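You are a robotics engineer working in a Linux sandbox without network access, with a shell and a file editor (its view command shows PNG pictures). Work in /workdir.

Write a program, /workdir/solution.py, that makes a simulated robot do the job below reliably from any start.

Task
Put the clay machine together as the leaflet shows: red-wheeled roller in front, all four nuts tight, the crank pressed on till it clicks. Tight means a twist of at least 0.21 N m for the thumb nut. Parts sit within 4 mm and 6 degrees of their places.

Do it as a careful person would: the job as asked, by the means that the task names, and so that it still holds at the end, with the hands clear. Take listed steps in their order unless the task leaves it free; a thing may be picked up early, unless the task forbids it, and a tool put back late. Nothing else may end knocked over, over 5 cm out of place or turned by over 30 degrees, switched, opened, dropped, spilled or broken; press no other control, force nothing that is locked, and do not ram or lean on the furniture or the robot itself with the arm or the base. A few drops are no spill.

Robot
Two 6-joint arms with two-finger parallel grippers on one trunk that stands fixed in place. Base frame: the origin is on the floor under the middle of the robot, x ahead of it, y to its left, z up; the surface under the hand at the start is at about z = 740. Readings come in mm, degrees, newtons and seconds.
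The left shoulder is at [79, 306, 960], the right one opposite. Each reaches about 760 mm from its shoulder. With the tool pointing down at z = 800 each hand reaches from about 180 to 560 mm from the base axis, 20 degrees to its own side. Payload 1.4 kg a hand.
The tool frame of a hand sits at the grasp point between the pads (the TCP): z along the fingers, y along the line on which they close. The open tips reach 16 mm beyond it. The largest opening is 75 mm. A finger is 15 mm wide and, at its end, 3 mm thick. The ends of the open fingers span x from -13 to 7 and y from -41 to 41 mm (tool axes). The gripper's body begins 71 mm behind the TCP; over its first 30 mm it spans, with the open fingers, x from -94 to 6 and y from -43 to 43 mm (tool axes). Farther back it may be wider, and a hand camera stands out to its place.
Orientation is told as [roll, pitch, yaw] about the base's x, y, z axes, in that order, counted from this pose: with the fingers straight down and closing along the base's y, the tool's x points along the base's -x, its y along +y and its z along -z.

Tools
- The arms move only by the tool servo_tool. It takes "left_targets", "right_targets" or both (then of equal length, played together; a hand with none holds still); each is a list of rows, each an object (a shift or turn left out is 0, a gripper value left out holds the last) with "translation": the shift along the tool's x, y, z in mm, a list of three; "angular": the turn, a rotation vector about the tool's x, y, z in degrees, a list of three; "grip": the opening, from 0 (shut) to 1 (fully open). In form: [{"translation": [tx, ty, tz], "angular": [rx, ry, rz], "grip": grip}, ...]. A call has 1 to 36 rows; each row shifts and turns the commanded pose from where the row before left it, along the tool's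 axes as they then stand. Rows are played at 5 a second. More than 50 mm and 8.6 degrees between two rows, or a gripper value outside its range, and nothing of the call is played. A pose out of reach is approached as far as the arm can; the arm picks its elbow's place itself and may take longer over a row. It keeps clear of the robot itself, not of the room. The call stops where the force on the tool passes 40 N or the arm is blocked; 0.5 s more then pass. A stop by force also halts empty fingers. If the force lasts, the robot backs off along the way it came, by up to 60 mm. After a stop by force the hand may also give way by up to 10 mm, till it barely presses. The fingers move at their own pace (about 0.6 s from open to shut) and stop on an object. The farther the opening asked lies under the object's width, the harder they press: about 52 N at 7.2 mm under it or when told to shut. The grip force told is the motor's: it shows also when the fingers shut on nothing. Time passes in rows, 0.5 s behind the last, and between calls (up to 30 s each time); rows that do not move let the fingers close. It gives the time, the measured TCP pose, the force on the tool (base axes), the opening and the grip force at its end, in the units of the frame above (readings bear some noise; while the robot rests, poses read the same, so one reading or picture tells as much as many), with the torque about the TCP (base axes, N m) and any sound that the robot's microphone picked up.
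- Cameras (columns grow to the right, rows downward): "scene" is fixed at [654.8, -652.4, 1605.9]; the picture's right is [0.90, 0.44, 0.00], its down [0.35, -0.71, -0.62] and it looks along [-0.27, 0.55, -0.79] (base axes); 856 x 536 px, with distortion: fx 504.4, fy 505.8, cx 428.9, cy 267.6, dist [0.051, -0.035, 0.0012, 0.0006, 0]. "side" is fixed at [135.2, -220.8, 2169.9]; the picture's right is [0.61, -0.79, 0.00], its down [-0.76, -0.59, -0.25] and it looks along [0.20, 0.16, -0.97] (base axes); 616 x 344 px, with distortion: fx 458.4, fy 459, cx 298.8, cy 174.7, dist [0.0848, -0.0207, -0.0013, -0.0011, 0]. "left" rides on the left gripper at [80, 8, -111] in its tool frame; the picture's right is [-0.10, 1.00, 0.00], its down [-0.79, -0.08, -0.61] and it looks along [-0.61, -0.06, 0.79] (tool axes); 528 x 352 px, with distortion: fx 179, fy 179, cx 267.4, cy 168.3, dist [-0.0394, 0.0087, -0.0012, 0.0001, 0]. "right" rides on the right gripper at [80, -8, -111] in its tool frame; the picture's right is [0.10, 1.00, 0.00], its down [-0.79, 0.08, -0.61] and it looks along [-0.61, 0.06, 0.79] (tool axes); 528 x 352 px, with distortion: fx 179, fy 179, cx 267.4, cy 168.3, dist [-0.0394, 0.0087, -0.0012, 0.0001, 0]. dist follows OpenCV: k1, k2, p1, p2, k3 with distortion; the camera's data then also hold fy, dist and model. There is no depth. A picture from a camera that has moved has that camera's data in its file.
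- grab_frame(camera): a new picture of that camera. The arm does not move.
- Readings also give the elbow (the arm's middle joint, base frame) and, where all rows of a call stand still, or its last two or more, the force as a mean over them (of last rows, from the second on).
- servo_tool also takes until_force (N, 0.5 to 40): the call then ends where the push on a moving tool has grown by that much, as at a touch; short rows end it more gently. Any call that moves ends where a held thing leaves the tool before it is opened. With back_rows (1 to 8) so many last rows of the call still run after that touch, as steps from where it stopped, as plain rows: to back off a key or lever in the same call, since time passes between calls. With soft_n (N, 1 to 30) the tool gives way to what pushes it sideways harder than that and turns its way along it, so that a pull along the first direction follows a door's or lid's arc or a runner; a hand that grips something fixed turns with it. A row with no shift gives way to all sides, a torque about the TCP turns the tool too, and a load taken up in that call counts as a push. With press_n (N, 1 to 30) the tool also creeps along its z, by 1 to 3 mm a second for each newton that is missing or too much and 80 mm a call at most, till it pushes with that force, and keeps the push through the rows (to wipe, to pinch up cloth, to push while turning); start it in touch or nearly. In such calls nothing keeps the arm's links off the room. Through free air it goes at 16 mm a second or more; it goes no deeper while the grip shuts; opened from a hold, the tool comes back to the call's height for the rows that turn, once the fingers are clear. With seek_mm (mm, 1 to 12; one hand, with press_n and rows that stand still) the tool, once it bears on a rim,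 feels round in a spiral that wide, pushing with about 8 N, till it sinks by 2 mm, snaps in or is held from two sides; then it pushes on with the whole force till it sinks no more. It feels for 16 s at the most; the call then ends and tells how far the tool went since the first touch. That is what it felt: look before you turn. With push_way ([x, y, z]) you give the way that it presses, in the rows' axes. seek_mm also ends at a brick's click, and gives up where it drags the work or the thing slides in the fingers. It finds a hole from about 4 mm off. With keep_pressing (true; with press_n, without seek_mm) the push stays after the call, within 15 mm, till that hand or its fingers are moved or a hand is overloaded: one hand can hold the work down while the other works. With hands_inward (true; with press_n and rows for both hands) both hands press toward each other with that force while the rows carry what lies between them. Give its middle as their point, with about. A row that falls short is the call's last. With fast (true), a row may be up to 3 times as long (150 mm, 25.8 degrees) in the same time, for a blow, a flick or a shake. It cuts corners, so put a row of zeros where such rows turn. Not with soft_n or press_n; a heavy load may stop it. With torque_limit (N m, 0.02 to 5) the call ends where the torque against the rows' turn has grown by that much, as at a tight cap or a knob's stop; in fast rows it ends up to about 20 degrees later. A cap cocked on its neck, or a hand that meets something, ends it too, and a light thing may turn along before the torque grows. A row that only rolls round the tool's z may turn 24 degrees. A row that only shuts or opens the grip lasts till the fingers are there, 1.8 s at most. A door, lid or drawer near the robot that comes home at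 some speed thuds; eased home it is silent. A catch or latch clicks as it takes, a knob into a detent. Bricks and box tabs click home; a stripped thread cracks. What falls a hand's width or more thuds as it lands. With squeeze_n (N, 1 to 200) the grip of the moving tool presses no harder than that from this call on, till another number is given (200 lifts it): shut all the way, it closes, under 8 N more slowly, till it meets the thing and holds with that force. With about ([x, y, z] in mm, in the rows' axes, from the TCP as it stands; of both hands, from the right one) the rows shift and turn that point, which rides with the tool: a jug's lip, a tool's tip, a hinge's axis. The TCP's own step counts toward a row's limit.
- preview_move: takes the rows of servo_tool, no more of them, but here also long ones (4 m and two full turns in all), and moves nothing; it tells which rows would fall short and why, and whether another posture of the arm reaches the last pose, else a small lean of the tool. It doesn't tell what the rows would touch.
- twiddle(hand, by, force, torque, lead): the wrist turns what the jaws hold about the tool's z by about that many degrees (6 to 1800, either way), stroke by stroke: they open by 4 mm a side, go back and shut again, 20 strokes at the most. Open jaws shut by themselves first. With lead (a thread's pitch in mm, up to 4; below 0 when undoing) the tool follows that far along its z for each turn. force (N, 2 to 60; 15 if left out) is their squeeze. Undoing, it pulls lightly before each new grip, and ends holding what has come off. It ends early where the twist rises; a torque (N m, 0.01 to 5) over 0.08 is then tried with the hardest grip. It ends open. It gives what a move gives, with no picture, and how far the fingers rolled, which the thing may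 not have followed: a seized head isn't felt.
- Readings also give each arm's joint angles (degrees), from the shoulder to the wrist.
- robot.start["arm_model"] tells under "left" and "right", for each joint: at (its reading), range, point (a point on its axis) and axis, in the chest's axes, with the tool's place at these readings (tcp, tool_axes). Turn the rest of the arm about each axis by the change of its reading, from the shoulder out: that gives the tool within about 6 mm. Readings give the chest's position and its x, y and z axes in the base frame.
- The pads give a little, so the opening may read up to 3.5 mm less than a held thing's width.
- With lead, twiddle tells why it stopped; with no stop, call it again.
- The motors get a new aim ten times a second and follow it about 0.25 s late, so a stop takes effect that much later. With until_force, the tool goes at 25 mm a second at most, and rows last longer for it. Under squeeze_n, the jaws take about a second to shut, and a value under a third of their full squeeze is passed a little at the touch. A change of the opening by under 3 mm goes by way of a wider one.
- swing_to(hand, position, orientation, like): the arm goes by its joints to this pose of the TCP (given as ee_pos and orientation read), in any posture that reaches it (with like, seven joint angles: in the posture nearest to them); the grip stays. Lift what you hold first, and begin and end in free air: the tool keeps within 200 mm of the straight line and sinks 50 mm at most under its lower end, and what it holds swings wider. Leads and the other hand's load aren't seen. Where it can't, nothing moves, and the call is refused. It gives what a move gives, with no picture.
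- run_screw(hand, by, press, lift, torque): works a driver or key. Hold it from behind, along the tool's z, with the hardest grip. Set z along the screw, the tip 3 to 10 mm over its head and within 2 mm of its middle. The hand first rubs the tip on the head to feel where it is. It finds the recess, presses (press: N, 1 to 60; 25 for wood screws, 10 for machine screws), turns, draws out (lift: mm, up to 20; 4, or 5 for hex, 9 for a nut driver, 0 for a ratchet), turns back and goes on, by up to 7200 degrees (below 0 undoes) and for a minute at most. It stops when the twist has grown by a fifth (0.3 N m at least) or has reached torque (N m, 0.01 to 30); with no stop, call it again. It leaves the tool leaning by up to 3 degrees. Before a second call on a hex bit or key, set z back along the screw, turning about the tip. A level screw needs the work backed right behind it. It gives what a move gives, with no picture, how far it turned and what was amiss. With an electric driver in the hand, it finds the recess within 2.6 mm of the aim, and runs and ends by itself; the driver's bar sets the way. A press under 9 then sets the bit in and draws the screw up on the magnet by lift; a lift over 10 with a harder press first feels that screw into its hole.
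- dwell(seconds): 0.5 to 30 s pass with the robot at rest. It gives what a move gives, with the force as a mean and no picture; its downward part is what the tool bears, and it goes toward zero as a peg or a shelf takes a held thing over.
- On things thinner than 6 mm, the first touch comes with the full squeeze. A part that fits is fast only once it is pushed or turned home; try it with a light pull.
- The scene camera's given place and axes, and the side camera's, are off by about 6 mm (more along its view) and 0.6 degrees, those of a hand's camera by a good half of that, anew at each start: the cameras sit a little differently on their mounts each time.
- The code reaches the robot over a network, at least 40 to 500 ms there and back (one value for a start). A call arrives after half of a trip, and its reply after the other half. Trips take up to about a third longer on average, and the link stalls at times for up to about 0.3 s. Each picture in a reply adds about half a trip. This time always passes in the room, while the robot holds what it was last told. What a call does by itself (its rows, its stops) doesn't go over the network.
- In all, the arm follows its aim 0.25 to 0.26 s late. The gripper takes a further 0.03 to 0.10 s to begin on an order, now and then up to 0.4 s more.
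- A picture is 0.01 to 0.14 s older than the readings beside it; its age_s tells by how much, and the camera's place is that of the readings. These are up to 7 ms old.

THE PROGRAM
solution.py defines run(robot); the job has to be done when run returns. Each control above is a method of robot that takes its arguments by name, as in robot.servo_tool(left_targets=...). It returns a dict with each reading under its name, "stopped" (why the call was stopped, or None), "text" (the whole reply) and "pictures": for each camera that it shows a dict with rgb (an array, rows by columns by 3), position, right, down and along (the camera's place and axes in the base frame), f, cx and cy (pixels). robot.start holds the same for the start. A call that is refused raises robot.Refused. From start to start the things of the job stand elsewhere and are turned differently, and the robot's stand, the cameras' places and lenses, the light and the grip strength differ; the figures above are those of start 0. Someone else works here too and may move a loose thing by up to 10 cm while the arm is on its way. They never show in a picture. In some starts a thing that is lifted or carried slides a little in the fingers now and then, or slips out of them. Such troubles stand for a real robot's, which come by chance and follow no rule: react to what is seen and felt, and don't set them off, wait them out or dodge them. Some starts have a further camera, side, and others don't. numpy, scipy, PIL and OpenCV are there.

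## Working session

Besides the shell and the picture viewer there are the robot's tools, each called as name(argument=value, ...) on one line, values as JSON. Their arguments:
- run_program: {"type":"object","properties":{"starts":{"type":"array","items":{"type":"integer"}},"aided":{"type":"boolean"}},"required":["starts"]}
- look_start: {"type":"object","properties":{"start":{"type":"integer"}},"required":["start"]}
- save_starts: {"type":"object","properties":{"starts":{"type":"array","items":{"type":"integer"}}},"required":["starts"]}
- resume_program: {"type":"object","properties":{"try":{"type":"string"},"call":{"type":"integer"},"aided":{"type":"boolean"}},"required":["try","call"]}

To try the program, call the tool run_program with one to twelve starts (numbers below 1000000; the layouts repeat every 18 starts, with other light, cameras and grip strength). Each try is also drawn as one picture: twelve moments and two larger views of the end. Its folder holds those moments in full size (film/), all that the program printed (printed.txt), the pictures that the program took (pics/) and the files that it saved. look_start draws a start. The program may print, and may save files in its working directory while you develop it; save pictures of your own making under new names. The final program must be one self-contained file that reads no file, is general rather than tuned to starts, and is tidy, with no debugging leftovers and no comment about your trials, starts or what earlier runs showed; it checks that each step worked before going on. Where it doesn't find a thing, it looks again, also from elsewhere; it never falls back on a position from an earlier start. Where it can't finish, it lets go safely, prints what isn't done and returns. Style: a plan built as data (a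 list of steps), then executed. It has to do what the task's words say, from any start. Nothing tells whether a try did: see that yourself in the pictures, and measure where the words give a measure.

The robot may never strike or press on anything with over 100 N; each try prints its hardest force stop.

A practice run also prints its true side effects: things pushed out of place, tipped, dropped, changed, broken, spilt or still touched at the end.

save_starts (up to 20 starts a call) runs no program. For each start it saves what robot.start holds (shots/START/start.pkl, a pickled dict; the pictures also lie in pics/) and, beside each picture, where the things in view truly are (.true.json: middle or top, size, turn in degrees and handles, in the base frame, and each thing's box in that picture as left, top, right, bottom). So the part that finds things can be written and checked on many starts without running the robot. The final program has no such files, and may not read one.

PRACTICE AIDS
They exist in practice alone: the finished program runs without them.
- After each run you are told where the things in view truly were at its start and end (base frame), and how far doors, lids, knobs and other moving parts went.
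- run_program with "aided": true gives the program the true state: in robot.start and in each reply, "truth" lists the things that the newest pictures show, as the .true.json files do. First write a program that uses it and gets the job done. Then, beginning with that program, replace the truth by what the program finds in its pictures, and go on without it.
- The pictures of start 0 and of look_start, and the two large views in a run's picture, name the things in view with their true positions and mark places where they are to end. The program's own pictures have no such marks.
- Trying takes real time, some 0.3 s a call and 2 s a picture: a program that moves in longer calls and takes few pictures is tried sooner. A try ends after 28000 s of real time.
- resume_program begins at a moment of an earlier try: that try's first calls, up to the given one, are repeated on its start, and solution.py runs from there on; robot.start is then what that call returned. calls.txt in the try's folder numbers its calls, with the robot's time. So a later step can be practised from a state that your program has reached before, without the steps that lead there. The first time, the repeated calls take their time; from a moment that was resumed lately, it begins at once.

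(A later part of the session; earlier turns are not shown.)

```bash
cd /workdir; cat src/00_head.py src/10_geometry.py src/20_linkage.py src/22_drive.py src/25_shapes.py
```

```text
from contextlib import contextmanager, suppress
from dataclasses import dataclass, replace
from functools import cache
from itertools import islice, product

import cv2
import numpy as np
from scipy.spatial import ConvexHull
from scipy.spatial.transform import Rotation
# ---------------------------------------------------------------- geometry

EX, EY, EZ = np.eye(3)


def turn(axis, degrees):
    return cv2.Rodrigues(np.radians(degrees) * np.asarray(axis, float))[0]


def rotvec(rotation):
    return Rotation.from_matrix(rotation).as_rotvec()


def pose(position=(0, 0, 0), rotation=np.eye(3)):
    result = np.eye(4)
    result[:3, :3], result[:3, 3] = rotation, position
    return result


def poses(positions, rotations):
    """A stack of poses."""
    result = np.zeros(np.broadcast_shapes(np.shape(positions)[:-1], np.shape(rotations)[:-2]) + (4, 4))
    result[..., :3, :3], result[..., :3, 3], result[..., 3, 3] = rotations, positions, 1
    return result


def flat_pose(x, y, z, yaw=0.0):
    return pose((x, y, z), turn(EZ, yaw))


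def shifted(a, shift):
    return pose(shift) @ a


def lifted(a, height):
    return shifted(a, height * EZ)


def inverse(a):
    return pose(-a[:3, :3].T @ a[:3, 3], a[:3, :3].T)


def carry(a, points):
    return np.asarray(points, float) @ a[:3, :3].T + a[:3, 3]


def nudge(six):
    """The pose given by a shift (mm) and a rotation vector (radians)."""
    return pose(six[:3], cv2.Rodrigues(np.asarray(six[3:], float))[0])


def as_six(a):
    return np.concatenate([a[..., :3, 3], rotvec(a[..., :3, :3])], -1)


def yaw_of(a):
    return np.degrees(np.arctan2(a[1, 0] - a[0, 1], a[0, 0] + a[1, 1]))


def tilt_of(a):
    return np.degrees(np.arccos(np.clip(a[2, 2], -1, 1)))


def angle_between(a, b):
    """Degrees by which two poses are turned against each other; b may be a stack."""
    return np.degrees(np.arccos(np.clip(((a[:3, :3] * b[..., :3, :3]).sum((-2, -1)) - 1) / 2, -1, 1)))


def wrap(degrees):
    return (degrees + 180) % 360 - 180


def unit(vectors):
    return vectors / (np.linalg.norm(vectors, axis=-1, keepdims=True) + 1e-12)


def spread(shift, angle):
    """Standard deviations of a pose, from millimetres and degrees."""
    return np.r_[np.broadcast_to(shift, 3), np.radians(np.broadcast_to(angle, 3))]


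def lattice(*spans):
    """All points of a grid; each span is a list of coordinates."""
    return np.stack(np.meshgrid(*spans, indexing="ij"), -1).reshape(-1, len(spans)).astype(float)


def span(limit, step):
    return np.linspace(-limit, limit, 2 * int(np.ceil(limit / step)) + 1)


def levelled(place, height):
    return flat_pose(place[0, 3], place[1, 3], height, yaw_of(place))


class Shape:
    """A union of convex solids, with points sampled along the edges that a picture can show."""

    SPACING = 2.5

    def __init__(self):
        self.solids, self.rods, self.samples = [], [], []

    def add_edge(self, a, b, first, second):
        count = max(1, int(np.linalg.norm(b - a) / self.SPACING + 0.37))
        for share in (np.arange(count) + 0.5) / count:
            self.samples.append((a + share * (b - a), unit(b - a), first, second))

    def prism(self, axis, low, high, outline, edges=True):
        """Extrudes a convex, counter-clockwise outline along a coordinate axis."""
        w, u, v = np.roll(np.eye(3), -axis, axis=0)
        corners = np.array([p * u + q * v for p, q in outline])
        following = np.roll(corners, -1, axis=0)
        normals = unit(np.cross(following - corners, w))
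        self.solids.append((np.vstack([normals, w, -w]), np.r_[(normals * corners).sum(1), high, -low]))
        for i in range(len(corners) if edges else 0):
            self.add_edge(corners[i] + low * w, following[i] + low * w, normals[i], -w)
            self.add_edge(corners[i] + high * w, following[i] + high * w, normals[i], w)
            if normals[i] @ normals[i - 1] < 0.9:
                self.add_edge(corners[i] + low * w, corners[i] + high * w, normals[i], normals[i - 1])
        return self

    def box(self, x, y, z):
        (x0, x1), (y0, y1) = sorted(x), sorted(y)
        return self.prism(2, z[0], z[1], [(x0, y0), (x1, y0), (x1, y1), (x0, y1)])

    def ring(self, axis, level, centre, radius, facing=0):
        """A circular edge: the rim of a rod's end (facing +1 or -1) or of a hole (0)."""
        w, u, v = np.roll(np.eye(3), -axis, axis=0)
        count = 16 if radius < 7.3 else 32
        for angle in np.arange(count) * 2 * np.pi / count:
            out = np.cos(angle) * u + np.sin(angle) * v
            point = level * w + centre[0] * u + centre[1] * v + radius * out
            self.samples.append((point, np.cross(w, out), out * abs(facing), facing * w))
        return self

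    def rod(self, axis, low, high, centre, radius):
        w, u, v = np.roll(np.eye(3), -axis, axis=0)
        angles = np.arange(12) * np.pi / 6
        self.prism(axis, low, high, np.c_[np.cos(angles), np.sin(angles)] * radius + centre, edges=False)
        middle = centre[0] * u + centre[1] * v
        self.rods.append((middle + low * w, middle + high * w, radius))
        return self.ring(axis, low, centre, radius, -1).ring(axis, high, centre, radius, 1)

    def hull(self, corners):
        planes = np.unique(ConvexHull(corners).equations.round(5), axis=0)
        self.solids.append((planes[:, :3], -planes[:, 3]))
        return self

    def line(self, corners):
        for a, b in zip(corners, corners[1:]):
            self.add_edge(a, b, np.zeros(3), np.zeros(3))
        return self

    def contains(self, points, margin=0.0):
        inside = np.zeros(len(points), bool)
        for normals, offsets in self.solids:
            inside |= (points @ normals.T <= offsets + margin).all(1)
        return inside

    def finish(self):
        """Drops the edges that lie buried or flat where two solids meet."""
        points, tangents, first, second = map(np.array, zip(*self.samples))
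        filled = sum(self.contains(points + 0.7 * (i * first + j * second)).astype(int)
                     for i in (-1, 1) for j in (-1, 1))
        self.kept = (filled % 2 == 1) | ~first.any(1)
        self.points, self.tangents = points[self.kept], tangents[self.kept]
        self.low, self.high = points.min(0), points.max(0)
        return self

    def gap(self, points, far=30.0):
        """Roughly how near the nearest of the points comes to the shape; below zero where one is inside."""
        points = points[((points > self.low - far) & (points < self.high + far)).all(1)]
        return min([far, *((points @ normals.T - offsets).max(1).min(initial=far) for normals, offsets in self.solids)])

    def hides(self, eye, points, margin=-0.25):
        """Tells for each point whether this shape lies between it and the eye."""
        hidden = np.zeros(len(points), bool)
        for normals, offsets in self.solids:
            gap = offsets + margin - normals @ eye
            rate = (points - eye) @ normals.T + 1e-9
            share = gap / rate
            enter = np.where(rate < 0, share, 0).max(1)
            leave = np.where(rate > 0, share, 1).min(1)
            hidden |= np.maximum(enter, 0) < np.minimum(leave, 1)
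        return hidden

    def contours(self, eye):
        """All edge points and their directions, with the rods' outlines as the eye sees them."""
        points, tangents = [self.points], [self.tangents]
        for a, b, radius in self.rods:
            along = unit(b - a)
            toward = eye - a - along * ((eye - a) @ along)
            lean = min(radius / (np.linalg.norm(toward) + 1e-9), 1)
            count = max(1, int(np.linalg.norm(b - a) / self.SPACING + 0.37))
            line = a + np.outer((np.arange(count) + 0.5) / count, b - a)
            for side in (-1, 1):
                out = lean * unit(toward) + side * np.sqrt(1 - lean ** 2) * np.cross(along, unit(toward))
                points.append(line + radius * out)
                tangents.append(np.tile(along, (count, 1)))
        return np.vstack(points), np.vstack(tangents)


class Assembly:
    """Several shapes, each at its own place, that are seen as one."""

    def __init__(self, members):
        self.members = [(shape, place, inverse(place)) for shape, place in members]

    def hides(self, eye, points, margin=-0.25):
        return np.any([shape.hides(carry(back, eye), carry(back, points), margin) for shape, _, back in self.members], 0)

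    def contours(self, eye):
        found = [(place, *shape.contours(carry(back, eye))) for shape, place, back in self.members]
        return (np.vstack([carry(place, points) for place, points, _ in found]),
                np.vstack([tangents @ place[:3, :3].T for place, _, tangents in found]))
# ---------------------------------------------------------------- arm kinematics

JOINTS = [0, 1, 3, 4, 5, 6]


def angle_about(axis, a, b):
    """The turn about an axis, in degrees, that brings direction a to direction b."""
    return np.degrees(np.arctan2(np.cross(a, b) @ axis, (a * b).sum(-1) - (a @ axis) * (b @ axis)))


def moved(motions, vector, weight=1):
    """A point (weight 1) or a direction (weight 0) after each of the motions."""
    return motions[..., :3, :3] @ vector + weight * motions[..., :3, 3]


class Linkage:
    """The nominal geometry of one arm; angles and poses may come in stacks."""

    def __init__(self, start, side):
        model = start["arm_model"][side]
        self.chest = chest = pose(start["chest position"], Rotation.from_matrix(np.transpose(start["chest axes"])).as_matrix())
        self.zero = np.array(model["at"])[JOINTS]
        self.limits = np.array(model["range"])[JOINTS]
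        self.points = carry(chest, np.array(model["point"])[JOINTS])
        self.axes = unit(np.array(model["axis"])[JOINTS] @ chest[:3, :3].T)
        self.home = chest @ pose(model["tcp"], Rotation.from_matrix(np.transpose(model["tool_axes"])).as_matrix())
        self.twists = np.zeros((6, 4, 4))
        for twist, axis, point in zip(self.twists, self.axes, self.points):
            twist[:3, :3], twist[:3, 3] = np.cross(np.eye(3), axis), np.cross(point, axis)

    def spin(self, joint, degrees):
        angle, twist = np.radians(degrees)[..., None, None], self.twists[joint]
        return np.eye(4) + np.sin(angle) * twist + (1 - np.cos(angle)) * (twist @ twist)

    def links(self, angles):
        """How each link has moved from where the model shows it."""
        motions = [self.spin(0, angles[..., 0] - self.zero[0])]
        for joint in range(1, 6):
            motions.append(motions[-1] @ self.spin(joint, angles[..., joint] - self.zero[joint]))
        return motions

    def forward(self, angles):
        return self.links(angles)[-1] @ self.home

    def jacobian(self, angles):
        """Shift (mm) and turn (radians) of the tool for one radian of each joint, in the base's axes."""
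        motions = self.links(angles)
        tool = (motions[-1] @ self.home)[:3, 3]
        axes = np.array([moved(motion, axis, 0) for motion, axis in zip(motions, self.axes)])
        points = np.array([moved(motion, point) for motion, point in zip(motions, self.points)])
        return np.c_[np.cross(axes, tool - points), axes].T

    def solve(self, tool):
        """Joint angles for tool poses. Beyond its reach the arm comes out stretched straight."""
        points, axes, normal = self.points, self.axes, self.axes[1]
        wrist = points[4] + axes[4] * ((points[5] - points[4]) @ axes[4])
        motion = tool @ inverse(self.home)
        base = angle_about(axes[0], wrist - points[0], moved(motion, wrist) - points[0])
        motion = self.spin(0, -base) @ motion
        last = moved(motion, axes[5], 0)
        lean = np.degrees(np.arcsin(np.clip(last @ normal, -1, 1)) - np.arcsin(axes[5] @ normal))
        lean = lean * np.sign(np.cross(axes[4], axes[5]) @ normal)
        pitch = angle_about(normal, moved(self.spin(4, lean), axes[5], 0), last)
        rest = self.spin(4, -lean) @ self.spin(3, -pitch) @ motion
        roll = angle_about(axes[5], axes[4], moved(rest, axes[4], 0))
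        upper, fore = points[2] - points[1], points[3] - points[2]
        span = moved(motion, wrist) + moved(self.spin(3, pitch), points[3] - wrist, 0) - points[1]
        bend = ((span ** 2).sum(-1) - upper @ upper - fore @ fore) / (2 * np.sqrt((upper @ upper) * (fore @ fore)))
        elbow = np.degrees(np.arccos(np.clip(bend, -1, 1))) - angle_about(normal, upper, fore)
        shoulder = angle_about(normal, upper + moved(self.spin(2, elbow), fore, 0), span)
        return wrap(self.zero + np.stack([base, shoulder, elbow, pitch - shoulder - elbow, lean, roll], -1))
# ---------------------------------------------------------------- moving the joints

STIFFNESS = np.array([80, 80, 80, 12, 10, 10]) * 1000.0


def read_pose(reply, side):
    rotation = Rotation.from_euler("xyz", reply[side + "_orientation"], degrees=True).as_matrix()
    return pose(reply[side + "_ee_pos"], rotation * [-1, 1, -1])


def eased(count):
    share = np.linspace(0, 1, count + 1)[1:]
    return share * share * (3 - 2 * share)


class Drive:
    """Moves one arm through joint angles, leading each joint by the lag that friction and load cause."""

    def __init__(self, robot, side):
        self.robot, self.side = robot, side
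        self.linkage = Linkage(robot.start, side)
        self.lag = np.array([0.4, 1.55, 0.85, 0.85, 0.9, 0.95])
        self.sag = np.zeros(6)
        self.weight = 0.0
        self.adrift = False
        self.heard = ""
        self.slack = np.zeros(6)
        self.aim = self.angles = self.linkage.solve(read_pose(robot.start, side))
        self.read(robot.start)

    def read(self, reply):
        before, self.reply = self.angles, reply
        self.angles = self.linkage.solve(read_pose(reply, self.side))
        self.slack = np.clip(self.slack + (self.angles - before) / 0.2, -1, 1)
        self.width = reply[self.side + "_width"]
        self.torque = np.array(reply[self.side + "_ft_torque"])
        self.heard += str(reply.get("heard") or "")

    def rows_to(self, aim):
        """The rows that lead from the present aim to the next."""
        count = 1
        while True:
            poses = self.linkage.forward(np.linspace(self.aim, aim, count + 1))
            steps = as_six(np.linalg.inv(poses[:-1]) @ poses[1:])
            shifts, turns = steps[:, :3], np.degrees(steps[:, 3:])
            if np.linalg.norm(shifts, axis=1).max() < 49 and np.linalg.norm(turns, axis=1).max() < 8.5:
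                self.aim = aim
                return [{"translation": s.tolist(), "angular": t.tolist()} for s, t in zip(shifts, turns)]
            count += 1

    def send(self, aims, openings=None, **options):
        """Plays the aims, with the openings (mm) that are given by index; tells whether all were played."""
        waiting = list(enumerate(aims))
        while waiting:
            rows = []
            while waiting and len(rows) < 33:
                index, aim = waiting.pop(0)
                rows += self.rows_to(aim)
                if openings and index in openings:
                    rows[-1]["grip"] = float(np.clip(openings[index] / 75, 0, 1))
            self.read(self.robot.servo_tool(**{self.side + "_targets": rows}, **options))
            if self.reply["stopped"] or any("out of reach" in key for key in self.reply):
                self.adrift = True
                return False
        return True

    def relax(self, openings=None, anyway=False):
        """Takes the aim back to where the arm is, so that it stops pressing."""
        self.send([self.aim if self.adrift else self.resting(self.angles)] * 2, openings)
        self.anchor(anyway)

    def anchor(self, anyway=False):
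        """Commands the present pose outright, so that the aim is known again.

        That is needed after a call that was cut short, and now and then anyway, since the sum of many rows creeps.
        """
        if self.adrift or anyway:
            self.aim, self.adrift = self.angles if self.adrift else self.aim, False
            tool = self.linkage.forward(self.resting(self.angles))
            orientation = Rotation.from_matrix(tool[:3, :3] * [-1, 1, -1]).as_euler("xyz", degrees=True)
            with suppress(self.robot.Refused):
                self.read(self.robot.swing_to(hand=self.side, position=tool[:3, 3].tolist(), orientation=orientation.tolist(),
                                              like=self.reply[self.side + "_joint angles"]))
                self.aim = self.linkage.solve(tool)

    def yielding(self, angles, force):
        """How far, in degrees, the aims must lead the joints for the tool to push with a force."""
        return np.degrees(np.asarray(force) @ self.linkage.jacobian(angles)[:3] / STIFFNESS)

    def resting(self, angles):
        return angles + self.sag + self.yielding(angles, self.weight * EZ)

    def leading(self, path, start):
        """Aims for a path of joint angles, and the way in which each joint moves last."""
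        aims, ways, turned = [], np.zeros(6), start
        for angles in path:
            moves = abs(angles - turned) > 0.12 * (ways * (angles - turned) <= 0)
            ways = np.where(moves, np.sign(angles - turned), ways)
            turned = np.where(moves, angles, turned)
            aims.append(self.resting(angles) + ways * self.lag)
        return aims, ways

    def follow(self, path, opening=None, free=True):
        """Takes the joints along a path. In free air, what they miss by corrects the next lead."""
        self.anchor()
        aims, ways = self.leading(path, self.angles)
        done = self.send([*aims, aims[-1], self.resting(path[-1])], None if opening is None else {0: opening})
        if done and free and path[-1][2] > 40:
            miss = np.clip(path[-1] - self.angles, -0.8, 0.8) * abs(ways)
            self.sag = np.clip(self.sag + 0.25 * miss, -3, 3)
            self.lag = np.clip(self.lag + 0.1 * miss * ways, 0.1, 2.5)
        return done
# ---------------------------------------------------------------- the gripper and the machine's parts
# Machine axes: x away from the robot, y to its left, z up, from the table midway between the studs.

TABLE = 740.0
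STUD_X, STUD_Y, STUD_TOP, WALL_TOP, PLATE_TOP = 37.0, 75.0, 127.0, 60.0, 9.0

# Cross-sections of a finger in tool axes: z, far x, near x, thickness.
FINGER = np.array([(16, 4.5, 5.4, 1.4), (13.5, -5.4, 6.5, 2.4), (10, -9.1, 6.5, 3.2), (6, -12.7, 6.5, 3.9),
                   (-1, -18.5, 6.5, 5.1), (-9.5, -23.6, 6.5, 6.6), (-14, -26.4, 6.5, 7.8), (-22, -31.5, 6.5, 11.2),
                   (-31, -38, 6.5, 15), (-42, -45, 6.5, 19.6), (-52, -50, 6.5, 23.6), (-70, -60, 6.5, 26)])


def finger_outline(width):
    """The edges of both fingers that the hand's camera sees against the background."""
    z, far, near, thickness = FINGER.T
    shape = Shape()
    for side in (-1, 1):
        shape.line(np.c_[near, side * (width / 2 + thickness), z][:11])
        shape.line(np.c_[far, np.full(len(z), side * width / 2), z][:8])
    return shape.finish()


def finger_sections(width, side):
    return np.array([[(far, side * width / 2, z), (near, side * width / 2, z),
                      (near, side * (width / 2 + thickness), z), (far, side * (width / 2 + thickness), z)]
                     for z, far, near, thickness in FINGER])


@cache
def gripper_points(width):
    """Points on the fingers, the gripper's body and its camera, in tool axes."""
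    fingers = []
    for z in np.r_[16, np.arange(13.5, -70, -6)]:
        far, near, thickness = (np.interp(-z, -FINGER[:, 0], column) for column in FINGER.T[1:])
        faces = np.outer((-1, 1), (width / 2, width / 2 + thickness)).ravel()
        fingers.append(lattice(np.linspace(far, near, 2 + int((near - far) / 7)), faces, [z]))
    body = lattice(span(50, 7.5) - 44, span(43, 7.5), [-71])
    heel = lattice([-94], span(46, 8), (-85, -101, -120, -140))
    back = lattice((-69, -44, -19, 6), (-50, 50), (-101, -140))
    stalk = lattice(np.linspace(14, 70, 9), span(20, 7), [-125])
    camera = lattice(span(13, 7) + 88, span(21, 7), (-110, -135))
    return np.vstack([*fingers, body, heel, back, stalk, camera])


def frame_shape():
    shape = Shape().box((-54.8, 54.8), (-88.8, 126.8), (2, PLATE_TOP))
    for side in (-1, 1):
        shape.box((-47.3, 47.3), (side * STUD_Y - 8.5, side * STUD_Y + 8.5), (PLATE_TOP, WALL_TOP))
        shape.box((side * 27.9, side * 31.2), (8.5 - STUD_Y, STUD_Y - 8.5), (PLATE_TOP, 11))
        shape.box((side * 33.4, side * 36.9), (STUD_Y + 8.5, 123.9), (PLATE_TOP, 10.5))
        for row in (-1, 1):
            shape.rod(2, WALL_TOP, STUD_TOP, (row * STUD_X, side * STUD_Y), 3.85)
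    return shape.box((-33.4, 33.4), (120.4, 123.9), (PLATE_TOP, 10.5)).finish()


def block_shape():
    shape = Shape().box((-47, 47), (-9, 9), (0, 7))
    shape.prism(1, -9, 9, [(7, -8.8), (21.8, -8.8), (28, -6.1), (28, 6.1), (21.8, 8.8), (7, 8.8)])
    for side in (-1, 1):
        outline = [(7, 18.2), (21.8, 18.2), (28, 20.9), (28, 47), (7, 47)]
        shape.prism(1, -9, 9, [(z, side * x) for z, x in outline[::side]]).ring(2, 28, (side * STUD_X, 0), 4.55)
    return shape.finish()


def keeper_shape():
    shape = Shape().box((-46.9, 46.9), (-8.85, 8.85), (0, 11))
    for side in (-1, 1):
        shape.box((side * 10.5, side * 16.5), (-7.5, 7.5), (-12, 0)).ring(2, 11, (side * STUD_X, 0), 4.55)
    return shape.finish()


def bar_shape():
    shape = Shape().box((-8.9, 8.9), (-86, 86), (0, 12))
    return shape.ring(2, 12, (0, -STUD_Y), 4.7).ring(2, 12, (0, STUD_Y), 4.7).finish()


def nut_shape():
    return Shape().rod(2, 6, 16, (0, 0), 13.65).rod(2, 0, 6, (0, 0), 9).ring(2, 16, (0, 0), 3.9).finish()


def roller_shape(driven):
    shape = Shape().rod(1, -64.5, 64.5, (0, 0), 12.55).rod(1, 64.5, 90, (0, 0), 3.8).rod(1, 90, 103, (0, 0), 12.7)
    if driven:
        shape.rod(1, -94, -89.5, (0, 0), 6.3)
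    return shape.rod(1, -109.5 if driven else -88, -64.5, (0, 0), 3.8).finish()


def pan_shape():
    shape = Shape().box((-26.3, 26.3), (-61.3, 61.3), (0, 1.2))
    for side in (-1, 1):
        shape.box((side * 26.3, side * 27.5), (-58, 58), (0, 20)).box((-23, 23), (side * 61.3, side * 62.5), (0, 20))
    shape.finish()
    level = abs(shape.tangents[:, 2]) < 0.5
    shape.points, shape.tangents = shape.points[level], shape.tangents[level]
    return shape


def pan_rim():
    """The pan shines like a mirror; only the outline of its rim is sharp enough to measure by."""
    rim = [(22.5 * x + 5 * np.cos(angle), 57.5 * y + 5 * np.sin(angle), 20)
           for corner, (x, y) in enumerate(((1, 1), (-1, 1), (-1, -1), (1, -1)))
           for angle in np.radians(90 * corner + np.array([0, 45, 90]))]
    return Shape().line(np.array(rim + rim[:1])).finish()


def cover_shape():
    shape = Shape().box((-33, 33), (-16.5, 16.5), (82, 85)).box((-33, 33), (13.5, 16.5), (0, 82))
    for side in (-1, 1):
        shape.box((side * 30, side * 33), (-16.5, 13.5), (0, 82))
    return shape.box((-5.4, 5.4), (-8.7, 12.7), (85, 103)).finish()


def crank_shape():
    shape = Shape().rod(1, -25.8, 0, (0, 0), 10).rod(1, -57.6, -25.8, (0, 50), 9.5).rod(1, -25.8, -20.1, (0, 50), 7.8)
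    return shape.box((0, 50), (-25.8, -20.1), (-7.8, 7.8)).ring(1, 0, (0, 0), 4.3).finish()


def leaflet_shape():
    """The standing leaflet: the room that it takes up, and the outline of its face."""
    corners = np.array([(-96, -210, 0), (-96, 210, 0), (38, 210, 265), (38, -210, 265), (96, -210, 0), (96, 210, 0)])
    return Shape().hull(corners + (0.6, 0, 0)).line(corners[[0, 1, 2, 3, 0]]).finish()
```

```bash
cd /workdir; cat src/27_parts.py src/30_view.py src/32_calibration.py
```

```text
@dataclass(eq=False)
class Kind:
    """One sort of part. Its axes are those that it has in the finished machine."""

    name: str
    shape: Shape
    count: int = 1
    rest: float = 0.0             # height of its origin while it lies ready
    top: float = 0.0              # height of the outline by which it is found
    paint: tuple = ("grey", ())   # its telling colour, and spots that have it
    turns: tuple = (0, 180)       # turns about the vertical after which it looks the same
    holds: tuple = ()             # ways to hold it while it is fitted
    makeshifts: tuple = ()        # further holds, good enough to bring it to a better spot
    opening: float = 24.0         # how much wider than the part the fingers come down
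    lean: float = 0.0             # degrees by which it may be tilted across the jaws while it is set in
    weight: float = 0.5           # newtons
    gauge: Shape = None           # the edges to measure it by, if not all of them

    def __post_init__(self):
        self.gauge = self.gauge or self.shape


def holds(spots, azimuths, width, skew=0):
    """Where the fingertips go, the tool's azimuth, the width there, and by how much the jaws may turn the part."""
    return tuple((tuple(spot), azimuth, width, skew) for spot in spots for azimuth in azimuths)


ALONG, ACROSS = (0, 180), (-90, 90)
WHEEL, WHEEL_RADIUS = lattice((-5, 5), (94, 99), [4]), 12.7
FRAME = Kind("frame", frame_shape())
LEAFLET = Kind("leaflet", leaflet_shape())
ROLLER_REST = Kind("roller rest", Shape().box((-55, 55), (-55, 55), (0, 5)).finish())
SHOULDERS = Kind("robot's shoulders", Shape().box((-100, 160), (-432, 432), (-220, -110)).finish())
PAN = Kind("crumb pan", pan_shape(), top=20, paint=("grey", lattice((-15, 15), (-45, 0, 45), [20])),
           holds=holds([(0, y, 8) for y in (0, -20, 20)], ACROSS, 55), lean=12, gauge=pan_rim())
BLOCK = Kind("bearing block", block_shape(), 2, top=28, paint=("pale", lattice((-27, -3, 3, 27), (-4, 4), [28])),
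             holds=holds([(0, 0, 4)], ALONG, 18, 45), makeshifts=holds(lattice((-35, 35), [0], [4]), ALONG, 18, 45))
DRIVE_ROLLER = Kind("drive roller", roller_shape(True), rest=20, paint=("red", WHEEL), turns=(0,),
                    holds=holds([(0, 0, -8)], ACROSS, 26), lean=16, weight=2)
IDLE_ROLLER = Kind("idle roller", roller_shape(False), rest=20, paint=("blue", WHEEL), turns=(0,),
                   holds=holds([(0, 0, -7)], ACROSS, 26), lean=16, weight=2)
COVER = Kind("drive cover", cover_shape(), top=85, paint=("teal", lattice((-26, -16, 16, 26), (-8, 8), [85])), turns=(0,),
             holds=holds([(0, 2, 89.5)], ALONG, 21.4) + holds([(0, 2, 89.5)], ACROSS, 10.8, 24),
             makeshifts=holds(lattice((-20, 20), [0], [68]), ALONG, 33))
KEEPER = Kind("roller keeper", keeper_shape(), 2, rest=12, top=11, paint=("dark", lattice(span(26, 13), (-4, 4), [11])),
              holds=holds([(0, 0, 0)], ALONG, 18, 45), makeshifts=holds(lattice((-35, 35), [0], [-1]), ALONG, 18, 45))
BAR = Kind("tie bar", bar_shape(), 2, top=12, paint=("grey", lattice((-4, 4), span(60, 30), [12])),
           holds=holds([(0, y, 1.5) for y in (0, -25, 25)], ACROSS, 18, 35),
           makeshifts=holds(lattice([0], (-60, 60), [1.5]), ACROSS, 18, 35), lean=16)
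NUT = Kind("thumb nut", nut_shape(), 4, top=16, paint=("brass", lattice((-6, 6), (-6, 6), [16])),
           turns=tuple(range(0, 360, 15)), holds=holds([(0, 0, 3)], (0,), 27.6))
CRANK = Kind("crank", crank_shape(), rest=10, paint=("red", lattice((46, 53), (-34, -42, -50), [3])), turns=(0,),
             holds=holds([(25, -23, -6)], ALONG, 5.6, 15), opening=16,
             makeshifts=holds([(0, -12, -7)], ACROSS, 20, 15) + holds([(50, -42, -7)], ACROSS, 19, 15))
ROLLERS = DRIVE_ROLLER, IDLE_ROLLER
PARTS = PAN, BLOCK, DRIVE_ROLLER, IDLE_ROLLER, COVER, KEEPER, BAR, NUT, CRANK


@dataclass(eq=False)
class Thing:
    kind: Kind
    place: np.ndarray
    fitted: bool = False

    def gap(self, points):
        return self.kind.shape.gap(carry(inverse(self.place), points))

    def distance(self, place):
        return np.linalg.norm(self.place[:3, 3] - place[:3, 3])

    def points(self):
        return carry(self.place, self.kind.shape.points)

    def overlaps(self, other, margin=-1.0):
        twice = self.kind is other.kind and self.distance(other.place) < 15
        return twice or min(other.gap(self.points()), self.gap(other.points())) < margin
# ---------------------------------------------------------------- pictures and edge fitting

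class View:
    """One picture with its lens, prepared for measuring edges."""

    def __init__(self, picture):
        self.rgb = picture["rgb"]
        self.size = np.array(self.rgb.shape[1::-1])
        self.focal = np.array([picture["f"], picture.get("fy", picture["f"])])
        self.centre = np.array([picture["cx"], picture["cy"]])
        self.lens = np.array(picture.get("dist", np.zeros(5)), float)
        axes = np.array([picture["right"], picture["down"], picture["along"]], float).T
        self.camera = pose(picture["position"], Rotation.from_matrix(axes).as_matrix())
        smooth = cv2.GaussianBlur(self.rgb.astype(np.float32), (0, 0), 0.6)
        mixing = np.array([[0.33, 0.34, 0.33], [0.7, -0.7, 0], [0.35, 0.35, -0.7]], np.float32)
        self.channels = smooth @ mixing.T
        self.brightness = cv2.GaussianBlur(self.channels[..., 0], (0, 0), 3)
        self.free = np.ones(self.rgb.shape[:2], np.uint8)
        self.forget()

    def forget(self):
        """Drops the maps that were worked out from the picture; they take much memory."""
        self.maps, self.tints = {}, {}
        return self

    def project(self, points):
        """Pixels of points that are given in the camera's axes."""
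        x, y = np.moveaxis(np.clip(points[..., :2] / np.maximum(points[..., 2:], 1), -2.2, 2.2), -1, 0)
        k1, k2, p1, p2 = self.lens[:4]
        r2 = x * x + y * y
        near = np.minimum(r2, 4.0 if self.focal[0] < 250 else 1.3)
        radial = 1 + k1 * near + k2 * near * near
        bent = np.stack([x * radial + 2 * p1 * x * y + p2 * (r2 + 2 * x * x),
                         y * radial + p1 * (r2 + 2 * y * y) + 2 * p2 * x * y], -1)
        return bent * self.focal + self.centre

    def rays(self, pixels):
        """Directions, in the camera's axes, of the given pixels."""
        matrix = np.array([[self.focal[0], 0, self.centre[0]], [0, self.focal[1], self.centre[1]], [0, 0, 1]])
        flat = cv2.undistortPoints(np.array(pixels, float).reshape(-1, 1, 2), matrix, self.lens).reshape(-1, 2)
        return np.c_[flat, np.ones(len(flat))]

    def sample(self, image, pixels, how=cv2.INTER_LINEAR):
        spots = np.asarray(pixels, np.float32).reshape(-1, 2)
        grid = np.pad(spots, ((0, 64 - len(spots) % 64), (0, 0))).reshape(-1, 64, 2)
        values = cv2.remap(image, grid, None, how, borderMode=cv2.BORDER_REPLICATE).reshape(-1, *image.shape[2:])
        return values[:len(spots)].reshape(np.shape(pixels)[:-1] + image.shape[2:])

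    def mask_gripper(self, tool, width):
        """Leaves out what the gripper covers; tool is its pose in the camera's axes."""
        covered = np.zeros_like(self.free)
        body = [(6, y, z) for y in (-width / 2 - 27, width / 2 + 27) for z in (-65, -120)]
        pieces = [np.vstack(pair) for side in (-1, 1) for sections in [finger_sections(width, side)]
                  for pair in zip(sections, sections[1:])]
        for corners in [*pieces, body, [(6, y, z) for y in (-46, 46) for z in (-69, -190)]]:
            pixels = self.project(carry(tool, corners)).astype(np.float32)
            cv2.fillConvexPoly(covered, np.rint(cv2.convexHull(pixels)).astype(int), 1)
        self.free = 1 - cv2.dilate(covered, cv2.getStructuringElement(cv2.MORPH_ELLIPSE, (5, 5)))
        self.forget()

    def shows(self, points):
        pixels = self.project(points)
        inside = (points[:, 2] > 15) & (pixels > 2).all(1) & (pixels < self.size - 3).all(1)
        return inside & (self.sample(self.free, pixels, cv2.INTER_NEAREST) > 0)

    def visible_edges(self, shape, place, others=(), whole=False):
        """Edge points and directions of a shape at a place (camera axes) that nothing covers, or only itself."""
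        eye = inverse(place)[:3, 3]
        points, tangents = shape.contours(eye)
        seen = carry(place, points)
        keep = (whole | self.shows(seen)) & ~shape.hides(eye, points)
        for other, other_place in others:
            back = inverse(other_place)
            keep[keep] = ~other.hides(back[:3, 3], carry(back, seen[keep]), 0.3)
        cells = np.floor(self.project(seen[keep]) / 1.6) @ (1, 4096)
        apart = np.flatnonzero(keep)[np.sort(np.unique(cells, return_index=True)[1])]
        return points[apart], tangents[apart]

    def normals(self, seen, directions):
        along = unit(self.project(seen + 0.2 * directions) - self.project(seen))
        return np.c_[-along[:, 1], along[:, 0]]

    def edge_peaks(self, pixels, normals, reach):
        """Offsets and strengths of the edges met along each normal, up to reach pixels away."""
        steps = np.arange(-reach - 1, reach + 1.01, 0.5)
        line = pixels[:, None] + steps[None, :, None] * normals[:, None]
        along = (normals[:, ::-1] * [1, -1])[:, None]
        profile = sum(self.sample(self.channels, line + k * along, cv2.INTER_CUBIC) for k in (-1.2, 0, 1.2)) / 3
        slope = np.linalg.norm(profile[:, 2:] - profile[:, :-2], axis=2)
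        before, here, after = slope[:, :-2], slope[:, 1:-1], slope[:, 2:]
        offsets = steps[2:-2] + 0.25 * (after - before) / np.maximum(2 * here - before - after, 1e-6)
        contrast = here / (self.sample(self.brightness, line[:, 2:-2]) + 25)
        peak = (here > before) & (here >= after) & (contrast > 0.014)
        peak &= self.sample(self.free, line[:, 2:-2], cv2.INTER_NEAREST) > 0
        return np.where(peak, offsets, 0), np.where(peak, contrast / (contrast + 0.04), 0)

    def edge_maps(self, blur):
        """For eight directions, how near each pixel lies to an edge that runs that way."""
        if blur not in self.maps:
            gx, gy = (cv2.Sobel(self.channels, cv2.CV_32F, *order, scale=0.125) for order in ((1, 0), (0, 1)))
            xx, xy, yy = (gx * gx).sum(2), (gx * gy).sum(2), (gy * gy).sum(2)
            angle, slope = 0.5 * np.arctan2(2 * xy, xx - yy), np.sqrt(xx + yy)
            rows, columns = np.indices(slope.shape, np.float32)
            ahead, behind = (cv2.remap(slope, columns + k * np.cos(angle), rows + k * np.sin(angle), cv2.INTER_LINEAR)
                             for k in (1, -1))
            contrast = np.maximum(slope / (self.brightness + 25) - 0.012, 0)
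            strength = contrast / (contrast + 0.03) * (slope >= np.maximum(ahead, behind))
            layers = self.maps[blur] = np.empty((8, *slope.shape), np.float32)
            for way, layer in enumerate(layers):
                aligned = strength * np.cos(angle - way * np.pi / 8) ** 16
                layer[:] = np.minimum(2.5 * blur * cv2.GaussianBlur(aligned, (0, 0), blur), 1) * self.free
            layers -= 0.6 * layers.mean(0)
        return self.maps[blur]

    def edge_score(self, pixels, normals, blur):
        """The mean support that sets of edge pixels (last but one axis) find in the picture."""
        ways = np.rint(np.arctan2(normals[..., 1], normals[..., 0]) * 8 / np.pi).astype(int) % 8
        spots = np.rint(pixels).astype(int)
        inside = ((spots >= 0) & (spots < self.size)).all(-1)
        spots = np.clip(spots, 0, self.size - 1)
        return (self.edge_maps(blur)[ways, spots[..., 1], spots[..., 0]] * inside).mean(-1)


class Fit:
    """A shape's place in the camera's axes, with its covariance and how well the edges agree."""

    def __init__(self, place, covariance=np.eye(6) * 1e6, score=0.0, count=0):
        self.place, self.covariance, self.score, self.count = place, covariance, score, count
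        self.support = (score - 0.2) * count


def match_edges(view, points, tangents, place, reach):
    """Measures the picture's edges near the given ones, and how these move with the pose."""
    seen = carry(place, points)
    pixels = view.project(seen)
    normals = view.normals(seen, tangents @ place[:3, :3].T)
    slope = np.stack([((view.project(seen + 0.1 * axis) - pixels) * normals).sum(1) for axis in place[:3, :3].T], 1)
    jacobian = 10 * np.c_[slope, np.cross(points, slope)]
    return (jacobian, *view.edge_peaks(pixels, normals, reach))


def best_peaks(offsets, strengths, predicted, width):
    misses = offsets - predicted[:, None]
    weights = strengths / (1 + (misses / width) ** 2) ** 2
    rows, pick = np.arange(len(offsets)), weights.argmax(1)
    return offsets[rows, pick], weights[rows, pick]


def fit_shape(view, shape, guess, sigma, others=(), start=None, widths=(3.0, 1.8, 1.0, 0.7)):
    """Moves a shape from its guessed place until its edges lie on the picture's.

    sigma is how far the guess may be off: six deviations in the shape's axes, or a covariance.
    """
    prior = np.linalg.inv(np.diag(sigma ** 2) if np.ndim(sigma) == 1 else sigma)
    place = guess if start is None else start
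    for width in widths:
        points, tangents = view.visible_edges(shape, place, others)
        if len(points) < 12:
            return Fit(guess)
        jacobian, offsets, strengths = match_edges(view, points, tangents, place, np.ceil(2 * width + 1))
        drift, step = as_six(inverse(guess) @ place), np.zeros(6)
        trust = 1 / (0.6 + 0.5 * width) ** 2
        for _ in range(6):
            found, weights = best_peaks(offsets, strengths, jacobian @ step, width)
            information = trust * (jacobian.T * weights) @ jacobian + prior
            step = np.linalg.solve(information, trust * jacobian.T @ (weights * found) - prior @ drift)
        place = place @ nudge(step)
    score = best_peaks(offsets, strengths, jacobian @ step, 1.2)[1].mean()
    return Fit(place, np.linalg.inv(information), score, len(points))


def thin_out(count, most):
    return np.linspace(0, count - 1, min(count, most)).astype(int)


def in_lots(function, stack, size=300):
    return np.concatenate([function(stack[first:first + size]) for first in range(0, len(stack), size)])


def sweep(view, shape, guess, reach, roll, others=(), keep=4):
    """The most promising places that turning the camera by up to reach and roll degrees gives a shape."""
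    points, tangents = view.visible_edges(shape, guess, others)
    if len(points) < 12:
        return []
    some = thin_out(len(points), 90)
    seen, directions = carry(guess, points[some]), tangents[some] @ guess[:3, :3].T
    sight = unit(seen.mean(0))
    across = unit(np.cross(sight, EY))
    pitch = np.degrees(2.2 / view.focal[0])
    pans = np.arange(-np.ceil(reach / pitch), np.ceil(reach / pitch) + 1) * pitch
    rolls = np.arange(-np.ceil(roll / 3), np.ceil(roll / 3) + 1) * 3
    grid = np.stack(np.meshgrid(pans, pans, rolls), -1).reshape(-1, 3)
    turns = Rotation.from_rotvec(grid @ [across, np.cross(sight, across), sight], degrees=True).as_matrix()
    normals = view.normals(seen, directions)
    scores = in_lots(lambda lot: view.edge_score(view.project(seen @ lot.transpose(0, 2, 1)), normals, 2.0), turns)
    places = []
    while len(places) < keep and scores.max() > 0:
        best = scores.argmax()
        places.append(pose(rotation=turns[best]) @ guess)
        scores[np.linalg.norm((grid - grid[best]) / [pitch, pitch, 4], axis=1) < 2.1] = 0
    return places
# ---------------------------------------------------------------- where the hand truly is

class Calibration:
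    """Learns, from sightings of the machine's frame, how one arm differs from its readings.

    The unknowns are the place of the arm's base, each joint's offset, scale and play, and the tool's seat.
    """

    BASE, OFFSET, SCALE, PLAY, SEAT = (slice(6 * i, 6 * i + 6) for i in range(5))
    USUAL = np.r_[np.zeros(12), [0.008, 0.01, 0.005, 0, 0, 0], [-0.18, -0.08, 0, 0, -0.08, -0.12], np.zeros(6)]
    SPREAD = np.r_[spread([11, 11, 7], [0.3, 0.3, 0.8]), [1.2, 1.2, 1.2, 4, 4, 4], [0.008] * 6,
                   [0.1, 0.06, 0.03, 0.05, 0.1, 0.1], spread(0.8, 0.3)]

    def __init__(self, linkage, pivot):
        self.linkage, self.pivot = linkage, pivot
        self.levers = np.radians(linkage.jacobian(linkage.zero)[:3])
        self.values = self.USUAL.copy()
        self.covariance = np.diag(self.SPREAD ** 2)
        self.sightings = []

    def stand(self, values=None):
        """Where the robot's own base frame lies."""
        return self.pivot @ nudge((self.values if values is None else values)[self.BASE]) @ inverse(self.pivot)

    def ends(self, values):
        """The base's and the seat's corrections; the base takes back most of what the offsets shift the tool by."""
        return pose(-self.levers @ values[self.OFFSET]) @ self.stand(values), nudge(values[self.SEAT])

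    def true_angles(self, angles, slack, values):
        return (angles + values[self.OFFSET] + values[self.SCALE] * (angles - self.linkage.zero)
                + values[self.PLAY] * slack)

    def tool(self, angles, slack=0, values=None):
        """The tool's true pose for read joint angles; slack tells on which side each joint's play lies."""
        values = self.values if values is None else values
        base, seat = self.ends(values)
        return base @ self.linkage.forward(self.true_angles(angles, slack, values)) @ seat

    def angles(self, tool, slack=0):
        """The joint readings at which the tool truly has the given pose."""
        values, zero = self.values, self.linkage.zero
        base, seat = self.ends(values)
        true = self.linkage.solve(inverse(base) @ tool @ inverse(seat))
        return zero + (true - zero - values[self.OFFSET] - values[self.PLAY] * slack) / (1 + values[self.SCALE])

    def slopes(self, angles, slack, held):
        """Where things at the poses held (tool axes) lie, and how that changes with each unknown."""
        places = self.tool(angles, slack) @ held
        backs = np.linalg.inv(places)
        changes = [as_six(backs @ self.tool(angles, slack, self.values + step) @ held) / step.sum()
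                   for step in np.diag(self.SPREAD * 1e-3)]
        return places, np.stack(changes, -1)

    def doubt(self, angles, slack, held):
        """The covariance, in its own axes, of the place of a thing that is seen from the tool."""
        slope = self.slopes(angles, slack, held)[1]
        return slope @ self.covariance @ slope.T + self.jitter(slope)

    def jitter(self, slopes):
        loose = 0.07 * slopes[..., self.OFFSET]
        return loose @ np.swapaxes(loose, -1, -2) + np.diag(spread(0.3, 0.06) ** 2)

    def learn(self, angles, slack, held, covariance, place):
        """Takes in that a thing at a known place was seen at the pose held, in the tool's axes."""
        self.sightings.append((angles, slack, held, 3 * covariance, inverse(place)))
        angles, slack, held, covariances, backs = map(np.array, zip(*self.sightings))
        trust = np.ones(len(angles))
        for round_ in range(5):
            places, slopes = self.slopes(angles, slack, held)
            misses = as_six(backs @ places)
            weights = np.linalg.inv(covariances + self.jitter(slopes))
            if round_ > 1:
                trust = 1 / (1 + np.einsum("ni,nij,nj->n", misses, weights, misses) / 15)
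            weighted = trust[:, None, None] * np.swapaxes(slopes, 1, 2) @ weights
            self.covariance = np.linalg.inv((weighted @ slopes).sum(0) + np.diag(self.SPREAD ** -2))
            pull = np.einsum("nij,nj->i", weighted, misses) + (self.values - self.USUAL) / self.SPREAD ** 2
            self.values = self.values - self.covariance @ pull
```

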